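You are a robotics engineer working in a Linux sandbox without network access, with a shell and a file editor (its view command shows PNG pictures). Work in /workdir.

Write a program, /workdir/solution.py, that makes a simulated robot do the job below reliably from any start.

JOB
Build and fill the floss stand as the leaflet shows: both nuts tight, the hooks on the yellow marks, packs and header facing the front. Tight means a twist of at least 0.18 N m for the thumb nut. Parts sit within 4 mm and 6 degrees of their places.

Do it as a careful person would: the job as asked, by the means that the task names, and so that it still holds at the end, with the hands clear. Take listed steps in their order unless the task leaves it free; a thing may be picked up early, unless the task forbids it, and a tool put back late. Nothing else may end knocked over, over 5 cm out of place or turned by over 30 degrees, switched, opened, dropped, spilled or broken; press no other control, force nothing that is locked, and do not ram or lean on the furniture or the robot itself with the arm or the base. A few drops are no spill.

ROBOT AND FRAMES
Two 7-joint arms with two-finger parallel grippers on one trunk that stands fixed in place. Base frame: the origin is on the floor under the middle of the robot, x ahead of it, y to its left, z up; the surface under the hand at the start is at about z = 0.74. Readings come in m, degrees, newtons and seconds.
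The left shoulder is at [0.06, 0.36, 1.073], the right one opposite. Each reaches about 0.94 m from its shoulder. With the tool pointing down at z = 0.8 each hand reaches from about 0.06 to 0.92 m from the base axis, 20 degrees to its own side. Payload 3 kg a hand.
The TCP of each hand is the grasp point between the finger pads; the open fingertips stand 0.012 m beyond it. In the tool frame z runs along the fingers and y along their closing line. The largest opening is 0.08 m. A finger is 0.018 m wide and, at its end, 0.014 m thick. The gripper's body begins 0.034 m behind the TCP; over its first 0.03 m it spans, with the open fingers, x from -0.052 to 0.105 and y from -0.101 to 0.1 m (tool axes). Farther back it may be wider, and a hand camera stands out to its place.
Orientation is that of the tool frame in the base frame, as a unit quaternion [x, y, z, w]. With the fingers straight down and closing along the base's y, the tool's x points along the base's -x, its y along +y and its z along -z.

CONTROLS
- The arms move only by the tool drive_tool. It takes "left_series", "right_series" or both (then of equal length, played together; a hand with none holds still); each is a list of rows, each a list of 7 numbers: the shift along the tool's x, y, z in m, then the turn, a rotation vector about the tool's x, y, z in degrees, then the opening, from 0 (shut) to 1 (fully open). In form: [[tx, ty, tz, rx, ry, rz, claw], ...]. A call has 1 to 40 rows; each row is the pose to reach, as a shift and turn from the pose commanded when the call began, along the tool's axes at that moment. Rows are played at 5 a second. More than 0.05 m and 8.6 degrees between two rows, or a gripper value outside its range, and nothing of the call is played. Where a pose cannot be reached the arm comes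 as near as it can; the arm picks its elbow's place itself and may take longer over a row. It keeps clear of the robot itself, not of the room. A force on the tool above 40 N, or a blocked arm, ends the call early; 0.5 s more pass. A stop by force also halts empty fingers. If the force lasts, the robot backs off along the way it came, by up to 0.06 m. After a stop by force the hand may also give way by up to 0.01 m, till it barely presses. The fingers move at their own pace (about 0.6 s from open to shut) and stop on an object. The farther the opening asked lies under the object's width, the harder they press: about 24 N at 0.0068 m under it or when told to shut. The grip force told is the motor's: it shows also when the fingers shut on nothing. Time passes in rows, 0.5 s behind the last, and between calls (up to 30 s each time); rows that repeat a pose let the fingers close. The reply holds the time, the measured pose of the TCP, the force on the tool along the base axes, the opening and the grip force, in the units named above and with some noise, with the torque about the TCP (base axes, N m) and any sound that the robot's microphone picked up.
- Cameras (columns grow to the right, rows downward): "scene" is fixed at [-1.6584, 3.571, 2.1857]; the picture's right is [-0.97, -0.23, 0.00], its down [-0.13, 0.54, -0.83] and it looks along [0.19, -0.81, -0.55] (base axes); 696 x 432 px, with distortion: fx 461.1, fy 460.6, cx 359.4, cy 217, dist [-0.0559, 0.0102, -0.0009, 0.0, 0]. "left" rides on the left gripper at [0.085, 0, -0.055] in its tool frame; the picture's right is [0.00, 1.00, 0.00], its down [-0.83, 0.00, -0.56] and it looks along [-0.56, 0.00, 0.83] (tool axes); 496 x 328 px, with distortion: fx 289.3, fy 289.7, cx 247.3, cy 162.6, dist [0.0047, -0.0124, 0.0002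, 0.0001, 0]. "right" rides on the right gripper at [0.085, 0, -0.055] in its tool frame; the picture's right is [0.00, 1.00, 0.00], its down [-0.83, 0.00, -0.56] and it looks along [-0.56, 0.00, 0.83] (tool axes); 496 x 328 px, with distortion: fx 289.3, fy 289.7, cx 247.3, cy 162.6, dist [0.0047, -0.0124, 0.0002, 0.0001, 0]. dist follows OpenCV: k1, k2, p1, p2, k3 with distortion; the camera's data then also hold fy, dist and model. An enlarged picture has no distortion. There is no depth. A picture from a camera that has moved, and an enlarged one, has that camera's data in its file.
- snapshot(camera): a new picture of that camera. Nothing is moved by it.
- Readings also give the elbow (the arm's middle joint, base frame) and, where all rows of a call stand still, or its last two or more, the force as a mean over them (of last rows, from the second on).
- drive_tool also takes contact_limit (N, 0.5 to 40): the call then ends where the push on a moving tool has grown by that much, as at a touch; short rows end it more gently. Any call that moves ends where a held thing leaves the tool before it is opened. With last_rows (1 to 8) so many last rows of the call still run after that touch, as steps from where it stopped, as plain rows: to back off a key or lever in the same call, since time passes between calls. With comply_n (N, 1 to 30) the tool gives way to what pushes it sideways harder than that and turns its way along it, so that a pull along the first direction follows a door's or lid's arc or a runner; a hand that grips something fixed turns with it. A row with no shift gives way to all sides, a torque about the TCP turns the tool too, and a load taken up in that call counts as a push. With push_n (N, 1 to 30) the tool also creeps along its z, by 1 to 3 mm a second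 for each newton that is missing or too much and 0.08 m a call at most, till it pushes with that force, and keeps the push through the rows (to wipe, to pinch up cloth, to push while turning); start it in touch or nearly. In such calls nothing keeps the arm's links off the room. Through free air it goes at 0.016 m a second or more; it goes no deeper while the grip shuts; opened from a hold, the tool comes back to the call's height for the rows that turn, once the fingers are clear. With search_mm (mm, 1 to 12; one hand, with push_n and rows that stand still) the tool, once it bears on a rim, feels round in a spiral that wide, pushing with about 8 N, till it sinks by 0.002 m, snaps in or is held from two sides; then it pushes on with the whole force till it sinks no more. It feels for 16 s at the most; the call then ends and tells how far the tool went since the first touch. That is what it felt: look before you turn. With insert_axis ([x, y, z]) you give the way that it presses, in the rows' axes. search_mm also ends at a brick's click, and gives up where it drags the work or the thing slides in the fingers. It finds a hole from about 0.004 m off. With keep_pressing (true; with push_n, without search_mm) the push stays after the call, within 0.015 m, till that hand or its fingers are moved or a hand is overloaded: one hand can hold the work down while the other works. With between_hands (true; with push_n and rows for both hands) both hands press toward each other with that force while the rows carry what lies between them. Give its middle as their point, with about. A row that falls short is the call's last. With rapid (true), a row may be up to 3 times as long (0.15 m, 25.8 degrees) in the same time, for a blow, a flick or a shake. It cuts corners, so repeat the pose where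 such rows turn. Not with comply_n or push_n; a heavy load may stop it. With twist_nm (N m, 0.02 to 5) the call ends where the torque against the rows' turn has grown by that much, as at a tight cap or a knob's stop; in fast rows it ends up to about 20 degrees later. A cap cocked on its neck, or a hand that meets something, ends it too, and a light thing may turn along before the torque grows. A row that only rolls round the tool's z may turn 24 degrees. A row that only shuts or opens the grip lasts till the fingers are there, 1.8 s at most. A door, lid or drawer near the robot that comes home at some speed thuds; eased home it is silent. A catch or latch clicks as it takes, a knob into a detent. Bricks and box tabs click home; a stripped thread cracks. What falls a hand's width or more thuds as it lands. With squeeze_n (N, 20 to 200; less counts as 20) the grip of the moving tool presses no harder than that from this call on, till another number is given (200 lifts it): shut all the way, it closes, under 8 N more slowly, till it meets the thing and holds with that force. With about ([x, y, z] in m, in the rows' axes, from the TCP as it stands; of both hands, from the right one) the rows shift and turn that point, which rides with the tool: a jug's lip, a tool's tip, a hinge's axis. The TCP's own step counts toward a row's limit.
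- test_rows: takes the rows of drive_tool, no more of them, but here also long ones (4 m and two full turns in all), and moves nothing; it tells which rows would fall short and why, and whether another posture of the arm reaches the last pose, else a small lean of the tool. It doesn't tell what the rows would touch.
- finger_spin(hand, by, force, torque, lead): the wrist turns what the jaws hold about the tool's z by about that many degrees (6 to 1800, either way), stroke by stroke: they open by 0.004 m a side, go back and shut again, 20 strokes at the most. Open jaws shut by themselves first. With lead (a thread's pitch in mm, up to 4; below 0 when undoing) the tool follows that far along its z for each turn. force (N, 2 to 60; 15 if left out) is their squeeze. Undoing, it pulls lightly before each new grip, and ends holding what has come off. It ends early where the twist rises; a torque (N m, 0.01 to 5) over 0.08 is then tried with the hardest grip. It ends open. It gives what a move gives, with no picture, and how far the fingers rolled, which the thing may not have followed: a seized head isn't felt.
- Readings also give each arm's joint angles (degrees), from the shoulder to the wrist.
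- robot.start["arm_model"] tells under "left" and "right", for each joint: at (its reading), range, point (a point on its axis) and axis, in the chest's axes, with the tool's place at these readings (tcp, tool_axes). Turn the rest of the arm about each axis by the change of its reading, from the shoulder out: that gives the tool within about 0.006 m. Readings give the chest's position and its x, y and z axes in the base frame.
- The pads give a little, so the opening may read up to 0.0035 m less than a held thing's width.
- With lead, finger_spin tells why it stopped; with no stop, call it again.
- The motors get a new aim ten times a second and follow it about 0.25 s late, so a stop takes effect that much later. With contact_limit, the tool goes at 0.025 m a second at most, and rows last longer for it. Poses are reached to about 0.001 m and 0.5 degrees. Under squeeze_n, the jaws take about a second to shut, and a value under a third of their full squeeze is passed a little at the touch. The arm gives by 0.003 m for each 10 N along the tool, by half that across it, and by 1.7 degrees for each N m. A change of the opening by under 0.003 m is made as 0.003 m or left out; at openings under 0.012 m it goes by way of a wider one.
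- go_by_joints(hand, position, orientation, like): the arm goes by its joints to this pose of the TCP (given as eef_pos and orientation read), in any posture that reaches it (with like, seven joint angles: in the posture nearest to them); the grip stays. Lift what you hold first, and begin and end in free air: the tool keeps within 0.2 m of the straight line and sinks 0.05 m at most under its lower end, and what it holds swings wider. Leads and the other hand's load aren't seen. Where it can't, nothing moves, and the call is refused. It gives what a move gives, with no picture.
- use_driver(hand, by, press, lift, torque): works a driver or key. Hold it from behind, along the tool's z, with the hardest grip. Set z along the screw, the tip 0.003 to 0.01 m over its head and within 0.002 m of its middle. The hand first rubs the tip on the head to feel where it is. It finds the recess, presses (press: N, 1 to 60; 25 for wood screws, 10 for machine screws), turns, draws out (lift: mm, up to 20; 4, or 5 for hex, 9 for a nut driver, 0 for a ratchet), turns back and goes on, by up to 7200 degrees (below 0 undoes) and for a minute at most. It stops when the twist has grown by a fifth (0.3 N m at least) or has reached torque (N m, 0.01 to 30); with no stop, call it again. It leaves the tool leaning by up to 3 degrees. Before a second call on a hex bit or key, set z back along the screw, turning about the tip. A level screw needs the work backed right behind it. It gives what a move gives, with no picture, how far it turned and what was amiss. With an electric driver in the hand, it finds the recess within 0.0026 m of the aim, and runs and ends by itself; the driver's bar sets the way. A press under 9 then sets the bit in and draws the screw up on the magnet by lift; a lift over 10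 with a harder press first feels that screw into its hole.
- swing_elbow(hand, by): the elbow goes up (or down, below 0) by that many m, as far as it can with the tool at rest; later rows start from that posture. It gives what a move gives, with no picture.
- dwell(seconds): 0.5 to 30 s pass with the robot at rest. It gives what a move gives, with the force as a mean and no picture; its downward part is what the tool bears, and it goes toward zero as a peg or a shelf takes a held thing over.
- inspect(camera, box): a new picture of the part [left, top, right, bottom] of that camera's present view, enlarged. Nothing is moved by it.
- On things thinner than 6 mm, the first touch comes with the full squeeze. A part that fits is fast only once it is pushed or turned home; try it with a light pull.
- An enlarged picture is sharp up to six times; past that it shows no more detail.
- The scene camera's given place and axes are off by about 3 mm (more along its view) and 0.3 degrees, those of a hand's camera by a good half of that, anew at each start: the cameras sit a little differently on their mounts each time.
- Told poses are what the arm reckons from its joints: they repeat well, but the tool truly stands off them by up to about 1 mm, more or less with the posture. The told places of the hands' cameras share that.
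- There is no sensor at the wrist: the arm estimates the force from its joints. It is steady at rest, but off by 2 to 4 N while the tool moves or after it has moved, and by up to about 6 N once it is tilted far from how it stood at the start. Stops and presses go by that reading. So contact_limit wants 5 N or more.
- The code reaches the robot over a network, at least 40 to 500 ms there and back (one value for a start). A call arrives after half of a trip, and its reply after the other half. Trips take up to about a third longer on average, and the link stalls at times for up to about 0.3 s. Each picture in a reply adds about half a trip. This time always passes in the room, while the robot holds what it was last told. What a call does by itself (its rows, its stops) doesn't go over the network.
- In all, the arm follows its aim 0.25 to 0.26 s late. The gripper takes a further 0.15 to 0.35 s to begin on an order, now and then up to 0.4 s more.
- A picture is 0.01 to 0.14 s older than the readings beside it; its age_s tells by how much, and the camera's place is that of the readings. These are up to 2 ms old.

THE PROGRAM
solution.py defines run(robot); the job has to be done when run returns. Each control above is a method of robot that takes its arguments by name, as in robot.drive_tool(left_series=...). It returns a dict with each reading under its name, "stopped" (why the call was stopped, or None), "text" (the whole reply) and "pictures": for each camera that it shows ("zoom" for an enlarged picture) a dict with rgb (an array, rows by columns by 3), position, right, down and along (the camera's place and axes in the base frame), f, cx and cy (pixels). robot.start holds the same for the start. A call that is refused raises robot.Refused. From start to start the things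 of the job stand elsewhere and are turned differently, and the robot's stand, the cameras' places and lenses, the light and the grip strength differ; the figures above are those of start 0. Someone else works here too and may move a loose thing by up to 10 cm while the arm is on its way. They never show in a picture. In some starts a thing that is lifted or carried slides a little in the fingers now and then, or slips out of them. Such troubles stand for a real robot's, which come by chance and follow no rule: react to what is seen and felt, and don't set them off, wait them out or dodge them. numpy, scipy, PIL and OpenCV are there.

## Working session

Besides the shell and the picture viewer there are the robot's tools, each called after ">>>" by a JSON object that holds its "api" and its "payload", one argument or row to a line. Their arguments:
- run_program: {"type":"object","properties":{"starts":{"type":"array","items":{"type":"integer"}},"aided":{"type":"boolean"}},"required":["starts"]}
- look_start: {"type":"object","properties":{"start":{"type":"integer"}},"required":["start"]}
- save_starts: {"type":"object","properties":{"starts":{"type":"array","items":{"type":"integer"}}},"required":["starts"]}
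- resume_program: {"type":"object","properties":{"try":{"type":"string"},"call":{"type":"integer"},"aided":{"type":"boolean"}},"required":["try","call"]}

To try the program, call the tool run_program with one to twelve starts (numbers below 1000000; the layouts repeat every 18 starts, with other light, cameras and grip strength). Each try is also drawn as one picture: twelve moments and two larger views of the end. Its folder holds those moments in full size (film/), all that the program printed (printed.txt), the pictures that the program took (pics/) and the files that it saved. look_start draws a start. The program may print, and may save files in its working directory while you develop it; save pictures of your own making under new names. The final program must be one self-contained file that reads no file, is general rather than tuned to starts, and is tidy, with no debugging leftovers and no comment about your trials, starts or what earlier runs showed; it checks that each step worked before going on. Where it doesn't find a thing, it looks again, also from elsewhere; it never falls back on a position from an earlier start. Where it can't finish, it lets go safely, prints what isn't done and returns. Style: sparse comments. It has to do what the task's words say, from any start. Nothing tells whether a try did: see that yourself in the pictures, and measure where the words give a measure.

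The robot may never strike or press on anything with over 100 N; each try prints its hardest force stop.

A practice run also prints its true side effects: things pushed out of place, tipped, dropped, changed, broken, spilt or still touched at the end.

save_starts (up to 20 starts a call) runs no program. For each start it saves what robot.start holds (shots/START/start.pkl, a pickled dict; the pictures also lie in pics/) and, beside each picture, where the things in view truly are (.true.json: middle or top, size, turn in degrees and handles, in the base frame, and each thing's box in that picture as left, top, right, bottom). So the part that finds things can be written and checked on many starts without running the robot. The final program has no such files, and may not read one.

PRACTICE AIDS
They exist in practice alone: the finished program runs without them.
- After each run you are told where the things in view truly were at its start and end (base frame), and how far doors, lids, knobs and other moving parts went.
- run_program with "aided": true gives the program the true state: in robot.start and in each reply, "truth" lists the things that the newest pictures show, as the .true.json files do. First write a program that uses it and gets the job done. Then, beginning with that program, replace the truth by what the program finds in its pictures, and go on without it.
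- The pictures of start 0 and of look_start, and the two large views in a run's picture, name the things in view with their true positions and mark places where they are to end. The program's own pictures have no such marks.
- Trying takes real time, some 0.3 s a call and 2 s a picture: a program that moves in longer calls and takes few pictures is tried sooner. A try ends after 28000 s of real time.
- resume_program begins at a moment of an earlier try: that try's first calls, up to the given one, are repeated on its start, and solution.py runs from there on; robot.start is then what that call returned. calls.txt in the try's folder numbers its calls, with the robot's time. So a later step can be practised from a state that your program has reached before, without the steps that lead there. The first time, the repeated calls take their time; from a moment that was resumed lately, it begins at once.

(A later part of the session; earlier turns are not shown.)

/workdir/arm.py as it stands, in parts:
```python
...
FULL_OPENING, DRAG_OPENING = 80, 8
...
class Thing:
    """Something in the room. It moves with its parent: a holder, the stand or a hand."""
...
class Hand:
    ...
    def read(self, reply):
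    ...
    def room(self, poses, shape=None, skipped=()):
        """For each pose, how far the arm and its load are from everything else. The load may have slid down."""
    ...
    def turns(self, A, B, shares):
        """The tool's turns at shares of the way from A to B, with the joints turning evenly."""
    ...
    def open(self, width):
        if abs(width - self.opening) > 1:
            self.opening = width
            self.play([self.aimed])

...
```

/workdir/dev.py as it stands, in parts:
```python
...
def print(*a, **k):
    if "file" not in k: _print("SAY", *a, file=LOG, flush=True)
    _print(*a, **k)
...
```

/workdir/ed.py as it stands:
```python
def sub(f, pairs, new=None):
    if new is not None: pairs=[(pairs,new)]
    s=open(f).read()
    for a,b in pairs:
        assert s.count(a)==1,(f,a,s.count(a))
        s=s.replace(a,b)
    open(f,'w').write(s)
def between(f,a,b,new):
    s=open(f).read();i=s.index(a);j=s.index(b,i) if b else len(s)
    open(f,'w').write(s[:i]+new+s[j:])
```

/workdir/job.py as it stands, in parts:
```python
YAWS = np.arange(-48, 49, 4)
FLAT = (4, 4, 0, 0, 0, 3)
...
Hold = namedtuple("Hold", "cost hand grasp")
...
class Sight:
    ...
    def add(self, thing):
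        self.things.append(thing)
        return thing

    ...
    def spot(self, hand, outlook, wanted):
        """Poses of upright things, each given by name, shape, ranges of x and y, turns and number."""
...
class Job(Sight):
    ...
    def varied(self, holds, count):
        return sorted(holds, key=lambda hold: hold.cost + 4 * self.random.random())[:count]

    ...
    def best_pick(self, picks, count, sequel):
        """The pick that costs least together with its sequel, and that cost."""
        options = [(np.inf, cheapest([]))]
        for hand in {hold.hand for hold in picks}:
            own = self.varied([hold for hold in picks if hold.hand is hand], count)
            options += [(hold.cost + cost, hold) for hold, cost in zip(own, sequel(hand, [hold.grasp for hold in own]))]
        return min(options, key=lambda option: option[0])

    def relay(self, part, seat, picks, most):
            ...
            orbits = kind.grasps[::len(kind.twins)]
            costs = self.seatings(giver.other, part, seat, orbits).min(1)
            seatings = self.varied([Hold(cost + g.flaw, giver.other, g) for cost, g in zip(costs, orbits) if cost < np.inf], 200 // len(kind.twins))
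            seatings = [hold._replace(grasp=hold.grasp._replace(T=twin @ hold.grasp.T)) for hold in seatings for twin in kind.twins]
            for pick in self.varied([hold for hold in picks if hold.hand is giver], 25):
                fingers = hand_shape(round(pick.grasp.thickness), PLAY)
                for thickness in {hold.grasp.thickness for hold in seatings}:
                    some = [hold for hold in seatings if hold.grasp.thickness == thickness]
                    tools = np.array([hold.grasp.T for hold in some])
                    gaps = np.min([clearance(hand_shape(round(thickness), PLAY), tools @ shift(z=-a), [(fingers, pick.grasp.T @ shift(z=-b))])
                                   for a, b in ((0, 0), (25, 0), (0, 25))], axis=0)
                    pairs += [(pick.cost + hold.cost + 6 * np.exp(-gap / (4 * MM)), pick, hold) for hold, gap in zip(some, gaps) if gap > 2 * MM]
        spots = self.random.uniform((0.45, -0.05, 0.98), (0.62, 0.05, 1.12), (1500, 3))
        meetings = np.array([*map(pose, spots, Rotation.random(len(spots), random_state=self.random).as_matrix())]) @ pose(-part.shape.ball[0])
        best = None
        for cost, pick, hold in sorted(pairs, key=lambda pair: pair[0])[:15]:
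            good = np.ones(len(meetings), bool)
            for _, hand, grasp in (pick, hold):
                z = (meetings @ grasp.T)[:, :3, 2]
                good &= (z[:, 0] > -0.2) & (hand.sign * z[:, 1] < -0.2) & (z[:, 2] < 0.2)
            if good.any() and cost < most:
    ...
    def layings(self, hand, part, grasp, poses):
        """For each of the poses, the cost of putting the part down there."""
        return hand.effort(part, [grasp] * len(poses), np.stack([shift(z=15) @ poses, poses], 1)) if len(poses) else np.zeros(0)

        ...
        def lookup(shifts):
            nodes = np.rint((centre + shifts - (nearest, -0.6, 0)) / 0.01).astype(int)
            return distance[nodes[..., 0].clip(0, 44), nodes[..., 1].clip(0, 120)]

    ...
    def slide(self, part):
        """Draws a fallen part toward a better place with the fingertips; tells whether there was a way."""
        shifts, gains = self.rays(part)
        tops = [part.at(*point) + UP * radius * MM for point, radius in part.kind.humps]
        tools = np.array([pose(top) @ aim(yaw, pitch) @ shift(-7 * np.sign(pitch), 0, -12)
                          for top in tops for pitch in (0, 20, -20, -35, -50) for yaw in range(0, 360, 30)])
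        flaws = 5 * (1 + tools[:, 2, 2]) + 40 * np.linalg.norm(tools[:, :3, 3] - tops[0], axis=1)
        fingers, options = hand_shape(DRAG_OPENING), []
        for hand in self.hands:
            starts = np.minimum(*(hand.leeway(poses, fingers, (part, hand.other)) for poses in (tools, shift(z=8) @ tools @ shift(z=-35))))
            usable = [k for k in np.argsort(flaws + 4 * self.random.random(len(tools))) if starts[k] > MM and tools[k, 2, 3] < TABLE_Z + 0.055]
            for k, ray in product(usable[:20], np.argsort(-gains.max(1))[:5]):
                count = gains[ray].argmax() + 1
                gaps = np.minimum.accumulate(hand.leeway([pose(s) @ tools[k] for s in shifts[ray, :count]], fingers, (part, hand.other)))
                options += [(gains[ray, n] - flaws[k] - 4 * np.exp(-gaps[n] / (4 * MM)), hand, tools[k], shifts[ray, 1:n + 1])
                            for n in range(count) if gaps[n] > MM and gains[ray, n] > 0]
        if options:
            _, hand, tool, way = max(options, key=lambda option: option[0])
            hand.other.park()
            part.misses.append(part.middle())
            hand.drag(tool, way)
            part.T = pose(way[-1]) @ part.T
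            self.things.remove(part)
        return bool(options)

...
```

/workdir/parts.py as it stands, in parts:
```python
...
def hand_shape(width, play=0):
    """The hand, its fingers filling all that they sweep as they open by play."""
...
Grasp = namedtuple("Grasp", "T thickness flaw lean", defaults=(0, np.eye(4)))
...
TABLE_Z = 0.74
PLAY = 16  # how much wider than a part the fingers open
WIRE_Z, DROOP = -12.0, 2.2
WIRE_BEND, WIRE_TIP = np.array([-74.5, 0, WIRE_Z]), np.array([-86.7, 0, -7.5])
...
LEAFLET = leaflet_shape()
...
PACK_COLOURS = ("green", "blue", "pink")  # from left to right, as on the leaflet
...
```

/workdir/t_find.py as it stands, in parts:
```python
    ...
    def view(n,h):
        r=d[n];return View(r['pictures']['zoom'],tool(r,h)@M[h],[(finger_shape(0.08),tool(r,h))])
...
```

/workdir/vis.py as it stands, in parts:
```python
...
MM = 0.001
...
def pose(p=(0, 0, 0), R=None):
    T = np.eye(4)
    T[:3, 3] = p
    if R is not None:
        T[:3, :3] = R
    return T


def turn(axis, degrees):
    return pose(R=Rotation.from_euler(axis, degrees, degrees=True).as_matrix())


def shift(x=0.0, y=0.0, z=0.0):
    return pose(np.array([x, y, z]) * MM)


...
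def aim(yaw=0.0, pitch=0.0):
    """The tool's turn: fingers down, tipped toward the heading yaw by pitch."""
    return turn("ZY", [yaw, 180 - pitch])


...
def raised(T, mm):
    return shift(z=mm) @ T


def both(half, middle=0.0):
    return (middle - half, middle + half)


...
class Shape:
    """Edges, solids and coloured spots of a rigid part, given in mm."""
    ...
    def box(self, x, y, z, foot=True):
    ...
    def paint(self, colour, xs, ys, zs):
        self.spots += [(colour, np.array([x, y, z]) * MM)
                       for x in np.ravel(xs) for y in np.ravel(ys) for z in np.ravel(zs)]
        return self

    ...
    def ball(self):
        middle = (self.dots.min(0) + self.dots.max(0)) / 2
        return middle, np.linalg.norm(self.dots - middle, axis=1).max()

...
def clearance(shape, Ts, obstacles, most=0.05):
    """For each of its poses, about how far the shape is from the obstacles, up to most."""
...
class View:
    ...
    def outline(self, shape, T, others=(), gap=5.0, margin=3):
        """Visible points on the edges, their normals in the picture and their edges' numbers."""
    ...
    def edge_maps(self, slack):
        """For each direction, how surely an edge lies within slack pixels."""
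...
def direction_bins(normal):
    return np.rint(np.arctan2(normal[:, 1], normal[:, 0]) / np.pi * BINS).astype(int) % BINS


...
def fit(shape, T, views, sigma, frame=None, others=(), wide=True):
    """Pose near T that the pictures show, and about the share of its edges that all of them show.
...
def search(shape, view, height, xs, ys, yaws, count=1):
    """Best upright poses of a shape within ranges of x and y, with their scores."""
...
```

```bash
cd /workdir && awk '{ if (length($0) > 130) c++; if (length($0) > 140) print FILENAME": "FNR": "length($0) } END {print c}' vis.py parts.py arm.py job.py; python3 - <<'EOF'
import ast, re
src = open('/workdir/solution.py').read()
tree = ast.parse(src)
names = set()
for n in ast.walk(tree):
    if isinstance(n, (ast.FunctionDef, ast.ClassDef)): names.add(n.name)
    if isinstance(n, ast.Name) and isinstance(n.ctx, ast.Store): names.add(n.id)
    if isinstance(n, ast.Attribute) and isinstance(n.ctx, ast.Store): names.add(n.attr)
    if isinstance(n, ast.alias): names.add(n.asname or n.name)
    if isinstance(n, ast.arg): names.add(n.arg)
print([n for n in names if len(re.findall(r'\b'+re.escape(n)+r'\b', src)) < 2])
EOF
python3 -m pyflakes solution.py 2>&1 | head; grep -n "open(\|import \|pickle\|truth\|imwrite" solution.py
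```

```text
parts.py: 32: 166
parts.py: 169: 148
parts.py: 175: 144
parts.py: 181: 156
job.py: 351: 148
job.py: 358: 142
job.py: 360: 145
job.py: 362: 143
job.py: 524: 143
24
['run']
python3.13: No module named pyflakes
1:from collections import namedtuple
2:from contextlib import suppress
3:from functools import cached_property, lru_cache
4:from itertools import combinations, compress, permutations, product
6:import cv2
7:import numpy as np
8:from numpy.linalg import inv
9:from scipy.spatial.transform import Rotation, Slerp
877:        self.open(DRAG_OPENING)
895:    def open(self, width):
905:        self.open(self.thickness + PLAY)
977:            self.open(max(self.opening, self.thickness + PLAY))
1142:            hand.open(FULL_OPENING)
1428:        hand.open(grasp.thickness + PLAY + 2 * apart(grasp.lean @ grasp.T, grasp.T)[0])
1444:        hand.open(0)
```

```bash
cd /workdir && awk '{ if (length($0) > 128) print FILENAME":"FNR": "$0 }' vis.py parts.py arm.py job.py
```

```text
vis.py:463:         fresh = view.lookup(view.edge_maps(1), direction_bins(normal), P).sum() / (len(view.outline(shape, T, gap=3.0)[0]) + len(P) + 4) * 2
parts.py:32:     return s.paint("dark", (-7, 0, 7), (-7, 0, 7), 16).paint("dark", both(7), both(7), 4.9).paint("pale", (-28, 0, 28), (-24, 24), 10).paint("pale", (-28, 28), 0, 10)
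parts.py:146: TRUNK = Shape().box((-200, 180), both(520), (600, 735)).box((-60, 150), (270, 450), (735, 920)).box((-60, 150), (-450, -270), (735, 920))
parts.py:147: FOREARM = Shape().box((-35, 260), both(110), (-58, 70)).box((-58, -35), both(100), both(35)).box((260, 440), both(70), (-60, 110))
parts.py:163:                  [Grasp(shift(-9, 0, 19) @ aim(yaw, pitch), 3, abs(pitch - 18) / 20) for pitch in (18, 22, 14, 6) for yaw in (-90, 90)],
parts.py:166:                  [turn("YX", [0, 90]), turn("YX", [0, -90]), turn("y", -5), turn("y", 90), turn("y", 203)], [((0, 0, -4), 12)], lift=35)
parts.py:169:                    [Grasp(shift(0, -19 * side, 113) @ aim(90 * side, pitch), 1, abs(pitch - 15) / 20) for pitch in (15, 8, 25) for side in (1, -1)],
parts.py:172:                    perches=[shift(0, tilt / 2, abs(tilt) / 2) @ turn("x", tilt) for tilt in (-30, -16, 16, 30)]) for colour in PACK_COLOURS]
parts.py:174:                    [Grasp(shift(0, y, 76) @ aim(yaw, pitch), 2.5, 0.4 * lean + abs(y) / 100 + abs(pitch - 15) / 30, turn("y", -lean))
parts.py:175:                     for lean in (0, 2, 3, 4.5, 6, 7.5, 9, 11, 13, 16) for y in (0, -25, -50, 25) for pitch in (15, 8, 25) for yaw in (90, -90)],
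parts.py:177:                    [turn("y", 90), turn("y", -90)], [((0, y, z), 1.3) for y, z in ((0, 40), *product((-40, 40, -76, 76), (14, 40, 66)))],
parts.py:179:                    perches=[shift(0, y, 1440 / (182 - abs(y))) @ turn("x", np.sign(y) * 917 / (182 - abs(y))) for y in range(-72, 73, 16)])
parts.py:181:     Kind(name, shape, [Grasp(shift(0, y, 17) @ aim(90, pitch), width, (abs(y) + abs(pitch)) / 25) for y in (0, -20, 20, -40, 40) for pitch in (0, 15, -15)],
arm.py:114:         joints = np.r_[np.degrees([-self.sign * np.arctan2(ahead[1], ahead[0]), slope - upper - 0.255, 0, upper + lower + 0.466]),
arm.py:185:                 R = self.turns(A, B, shares) if by_joints else Slerp([0, 1], Rotation.from_matrix([A[:3, :3], B[:3, :3]]))(shares)
job.py:83:                     fits = [fit(shape, T, [view], FLAT) for score, T in search(shape, view, TABLE_Z, xs, ys, yaws, count) if score > 0.2]
job.py:110:             self.add(Thing("leaflet", LEAFLET, *self.spot(right, outlooks[1], [("leaflet", LEAFLET, (.8, 1.1), (-.25, .25), YAWS / 2, 1)])))
job.py:289:         wire = [shift(*point) @ hanging for point in (WIRE_TIP - (13, 0, 0), WIRE_TIP, WIRE_BEND, (-44, 0, WIRE_Z), (-44, 0, WIRE_Z - 2))]
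job.py:334:         _, turning = self.best_pick(picks, 60, lambda hand, some: [self.layings(hand, part, g, poses).min(initial=50) for g in some])
job.py:351:             seatings = self.varied([Hold(cost + g.flaw, giver.other, g) for cost, g in zip(costs, orbits) if cost < np.inf], 200 // len(kind.twins))
job.py:352:             seatings = [hold._replace(grasp=hold.grasp._replace(T=twin @ hold.grasp.T)) for hold in seatings for twin in kind.twins]
job.py:358:                     gaps = np.min([clearance(hand_shape(round(thickness), PLAY), tools @ shift(z=-a), [(fingers, pick.grasp.T @ shift(z=-b))])
job.py:360:                     pairs += [(pick.cost + hold.cost + 6 * np.exp(-gap / (4 * MM)), pick, hold) for hold, gap in zip(some, gaps) if gap > 2 * MM]
job.py:362:         meetings = np.array([*map(pose, spots, Rotation.random(len(spots), random_state=self.random).as_matrix())]) @ pose(-part.shape.ball[0])
job.py:512:         return shifts, (left[0, 0] - left - 0.15 * np.arange(22)) * np.cumprod(room > min(room[0, 0], 3 * MM) - 1.5 * MM, axis=1)
job.py:523:             starts = np.minimum(*(hand.leeway(poses, fingers, (part, hand.other)) for poses in (tools, shift(z=8) @ tools @ shift(z=-35))))
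job.py:524:             usable = [k for k in np.argsort(flaws + 4 * self.random.random(len(tools))) if starts[k] > MM and tools[k, 2, 3] < TABLE_Z + 0.055]
job.py:527:                 gaps = np.minimum.accumulate(hand.leeway([pose(s) @ tools[k] for s in shifts[ray, :count]], fingers, (part, hand.other)))
```

```bash
cd /workdir && mkdir -p old/v5 && cp vis.py parts.py arm.py job.py old/v5/ && cat > v/e2.py <<'EOF'
from ed import *
sub("vis.py", """        fresh = view.lookup(view.edge_maps(1), direction_bins(normal), P).sum() / (len(view.outline(shape, T, gap=3.0)[0]) + len(P) + 4) * 2
""", """        count = (len(view.outline(shape, T, gap=3.0)[0]) + len(P) + 4) / 2
        fresh = view.lookup(view.edge_maps(1), direction_bins(normal), P).sum() / count
""")
sub("parts.py", """    return s.paint("dark", (-7, 0, 7), (-7, 0, 7), 16).paint("dark", both(7), both(7), 4.9).paint("pale", (-28, 0, 28), (-24, 24), 10).paint("pale", (-28, 28), 0, 10)
""", """    s.paint("dark", (-7, 0, 7), (-7, 0, 7), 16).paint("dark", both(7), both(7), 4.9)
    return s.paint("pale", (-28, 0, 28), (-24, 24), 10).paint("pale", (-28, 28), 0, 10)
""")
sub("parts.py", """TRUNK = Shape().box((-200, 180), both(520), (600, 735)).box((-60, 150), (270, 450), (735, 920)).box((-60, 150), (-450, -270), (735, 920))
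FOREARM = Shape().box((-35, 260), both(110), (-58, 70)).box((-58, -35), both(100), both(35)).box((260, 440), both(70), (-60, 110))
""", """TRUNK = (Shape().box((-200, 180), both(520), (600, 735))
         .box((-60, 150), (270, 450), (735, 920)).box((-60, 150), (-450, -270), (735, 920)))
FOREARM = (Shape().box((-35, 260), both(110), (-58, 70))
           .box((-58, -35), both(100), both(35)).box((260, 440), both(70), (-60, 110)))
""")
sub("parts.py", """ 3, abs(pitch - 18) / 20) for pitch in (18, 22, 14, 6) for yaw in (-90, 90)],
""", """ 3, abs(pitch - 18) / 20)
                  for pitch in (18, 22, 14, 6) for yaw in (-90, 90)],
""")
sub("parts.py", """turn("y", 203)], [((0, 0, -4), 12)], lift=35)
""", """turn("y", 203)],
                 [((0, 0, -4), 12)], lift=35)
""")
sub("parts.py", """ 1, abs(pitch - 15) / 20) for pitch in (15, 8, 25) for side in (1, -1)],
""", """ 1, abs(pitch - 15) / 20)
                    for pitch in (15, 8, 25) for side in (1, -1)],
""")
sub("parts.py", """ for tilt in (-30, -16, 16, 30)]) for colour in PACK_COLOURS]
""", """ for tilt in (-30, -16, 16, 30)])
              for colour in PACK_COLOURS]
""")
sub("parts.py", """                   [Grasp(shift(0, y, 76) @ aim(yaw, pitch), 2.5, 0.4 * lean + abs(y) / 100 + abs(pitch - 15) / 30, turn("y", -lean))
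                    for lean in (0, 2, 3, 4.5, 6, 7.5, 9, 11, 13, 16) for y in (0, -25, -50, 25) for pitch in (15, 8, 25) for yaw in (90, -90)],
""", """                   [Grasp(shift(0, y, 76) @ aim(yaw, pitch), 2.5,
                          0.4 * lean + abs(y) / 100 + abs(pitch - 15) / 30, turn("y", -lean))
                    for lean in (0, 2, 3, 4.5, 6, 7.5, 9, 11, 13, 16) for y in (0, -25, -50, 25)
                    for pitch in (15, 8, 25) for yaw in (90, -90)],
""")
sub("parts.py", """[turn("y", 90), turn("y", -90)], [((0, y, z), 1.3) for""", """[turn("y", 90), turn("y", -90)],
                   [((0, y, z), 1.3) for""")
sub("parts.py", """917 / (182 - abs(y))) for y in range(-72, 73, 16)])
""", """917 / (182 - abs(y)))
                            for y in range(-72, 73, 16)])
""")
sub("parts.py", """(abs(y) + abs(pitch)) / 25) for y in (0, -20, 20, -40, 40) for pitch in (0, 15, -15)],
""", """(abs(y) + abs(pitch)) / 25)
                       for y in (0, -20, 20, -40, 40) for pitch in (0, 15, -15)],
""")
sub("arm.py", """        joints = np.r_[np.degrees([-self.sign * np.arctan2(ahead[1], ahead[0]), slope - upper - 0.255, 0, upper + lower + 0.466]),
""", """        swing = -self.sign * np.arctan2(ahead[1], ahead[0])
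        joints = np.r_[np.degrees([swing, slope - upper - 0.255, 0, upper + lower + 0.466]),
""")
sub("arm.py", """                R = self.turns(A, B, shares) if by_joints else Slerp([0, 1], Rotation.from_matrix([A[:3, :3], B[:3, :3]]))(shares)
""", """                ends = Rotation.from_matrix([A[:3, :3], B[:3, :3]])
                R = self.turns(A, B, shares) if by_joints else Slerp([0, 1], ends)(shares)
""")
sub("job.py", """                    fits = [fit(shape, T, [view], FLAT) for score, T in search(shape, view, TABLE_Z, xs, ys, yaws, count) if score > 0.2]
""", """                    guesses = search(shape, view, TABLE_Z, xs, ys, yaws, count)
                    fits = [fit(shape, T, [view], FLAT) for score, T in guesses if score > 0.2]
""")
sub("job.py", """            self.add(Thing("leaflet", LEAFLET, *self.spot(right, outlooks[1], [("leaflet", LEAFLET, (.8, 1.1), (-.25, .25), YAWS / 2, 1)])))
""", """            leaflet, = self.spot(right, outlooks[1], [("leaflet", LEAFLET, (.8, 1.1), (-.25, .25), YAWS / 2, 1)])
            self.add(Thing("leaflet", LEAFLET, leaflet))
""")
sub("job.py", """        wire = [shift(*point) @ hanging for point in (WIRE_TIP - (13, 0, 0), WIRE_TIP, WIRE_BEND, (-44, 0, WIRE_Z), (-44, 0, WIRE_Z - 2))]
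""", """        wire = [shift(*point) @ hanging
                for point in (WIRE_TIP - (13, 0, 0), WIRE_TIP, WIRE_BEND, (-44, 0, WIRE_Z), (-44, 0, WIRE_Z - 2))]
""")
sub("job.py", """        _, turning = self.best_pick(picks, 60, lambda hand, some: [self.layings(hand, part, g, poses).min(initial=50) for g in some])
""", """        _, turning = self.best_pick(picks, 60, lambda hand, some: [
            self.layings(hand, part, grasp, poses).min(initial=50) for grasp in some])
""")
sub("job.py", """            seatings = self.varied([Hold(cost + g.flaw, giver.other, g) for cost, g in zip(costs, orbits) if cost < np.inf], 200 // len(kind.twins))
            seatings = [hold._replace(grasp=hold.grasp._replace(T=twin @ hold.grasp.T)) for hold in seatings for twin in kind.twins]
""", """            seatings = [Hold(cost + g.flaw, giver.other, g) for cost, g in zip(costs, orbits) if cost < np.inf]
            seatings = [hold._replace(grasp=hold.grasp._replace(T=twin @ hold.grasp.T))
                        for hold in self.varied(seatings, 200 // len(kind.twins)) for twin in kind.twins]
""")
sub("job.py", """                    tools = np.array([hold.grasp.T for hold in some])
                    gaps = np.min([clearance(hand_shape(round(thickness), PLAY), tools @ shift(z=-a), [(fingers, pick.grasp.T @ shift(z=-b))])
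                                   for a, b in ((0, 0), (25, 0), (0, 25))], axis=0)
                    pairs += [(pick.cost + hold.cost + 6 * np.exp(-gap / (4 * MM)), pick, hold) for hold, gap in zip(some, gaps) if gap > 2 * MM]
""", """                    taker, tools = hand_shape(round(thickness), PLAY), np.array([hold.grasp.T for hold in some])
                    gaps = np.min([clearance(taker, tools @ shift(z=-a), [(fingers, pick.grasp.T @ shift(z=-b))])
                                   for a, b in ((0, 0), (25, 0), (0, 25))], axis=0)
                    pairs += [(pick.cost + hold.cost + 6 * np.exp(-gap / (4 * MM)), pick, hold)
                              for hold, gap in zip(some, gaps) if gap > 2 * MM]
""")
sub("job.py", """        meetings = np.array([*map(pose, spots, Rotation.random(len(spots), random_state=self.random).as_matrix())]) @ pose(-part.shape.ball[0])
""", """        turns = Rotation.random(len(spots), random_state=self.random).as_matrix()
        meetings = np.array([*map(pose, spots, turns)]) @ pose(-part.shape.ball[0])
""")
sub("job.py", """        return shifts, (left[0, 0] - left - 0.15 * np.arange(22)) * np.cumprod(room > min(room[0, 0], 3 * MM) - 1.5 * MM, axis=1)
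""", """        free = np.cumprod(room > min(room[0, 0], 3 * MM) - 1.5 * MM, axis=1)
        return shifts, (left[0, 0] - left - 0.15 * np.arange(22)) * free
""")
sub("job.py", """        fingers, options = hand_shape(DRAG_OPENING), []
        for hand in self.hands:
            starts = np.minimum(*(hand.leeway(poses, fingers, (part, hand.other)) for poses in (tools, shift(z=8) @ tools @ shift(z=-35))))
            usable = [k for k in np.argsort(flaws + 4 * self.random.random(len(tools))) if starts[k] > MM and tools[k, 2, 3] < TABLE_Z + 0.055]
""", """        options = []
        for hand in self.hands:
            leeway = partial(hand.leeway, shape=hand_shape(DRAG_OPENING), skipped=(part, hand.other))
            starts = np.minimum(leeway(tools), leeway(raised(tools, 8) @ shift(z=-35)))
            usable = [k for k in np.argsort(flaws + 4 * self.random.random(len(tools)))
                      if starts[k] > MM and tools[k, 2, 3] < TABLE_Z + 0.055]
""")
sub("job.py", """np.minimum.accumulate(hand.leeway([pose(s) @ tools[k] for s in shifts[ray, :count]], fingers, (part, hand.other)))""",
"""np.minimum.accumulate(leeway([pose(s) @ tools[k] for s in shifts[ray, :count]]))""")
sub("vis.py", "from functools import cached_property, lru_cache\n", "from functools import cached_property, lru_cache, partial\n")
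EOF
PYTHONPATH=. python3 v/e2.py && ./build.sh && awk '{ if (length($0) > 128) print FILENAME":"FNR": "$0 }' solution.py; export OMP_NUM_THREADS=1; (python3 mock.py -d1 -oheader 5 8 | cut -c1-400) & python3 mock.py 1 10 | cut -c1-300; wait
```

```text
1752 solution.py
5 82 28 16s | he:r6/7 <r1 828,-275> he:- | ho:r1 ASIDE[680,-580]2s he:- slide(-284,0) he:l3 | ho:r1 OK
8 84 28 18s | he:r2 <r1 755,-242> he:- | ho:r1 ASIDE[680,-580]2s he:- slide(-210,0) he:l4 | ho:r1 OK
1 241 80 35s | po:l3 | po:l0 | ba:l1 | nu:l1 | nu:l8 lay nu:r1 | ho:l3 | ho:l3 | ho:l3 | pa:r0 | pa:r0 | pa:r0 | he:r5/6 OK
10 239 80 41s | po:l3 | po:l1 | ba:l1 | nu:l1 | nu:l2 lay nu:r1 | ho:l3 | ho:l3 | ho:l3 | pa:r1 | pa:r0 | pa:r0 | he:r7/11 OK
```

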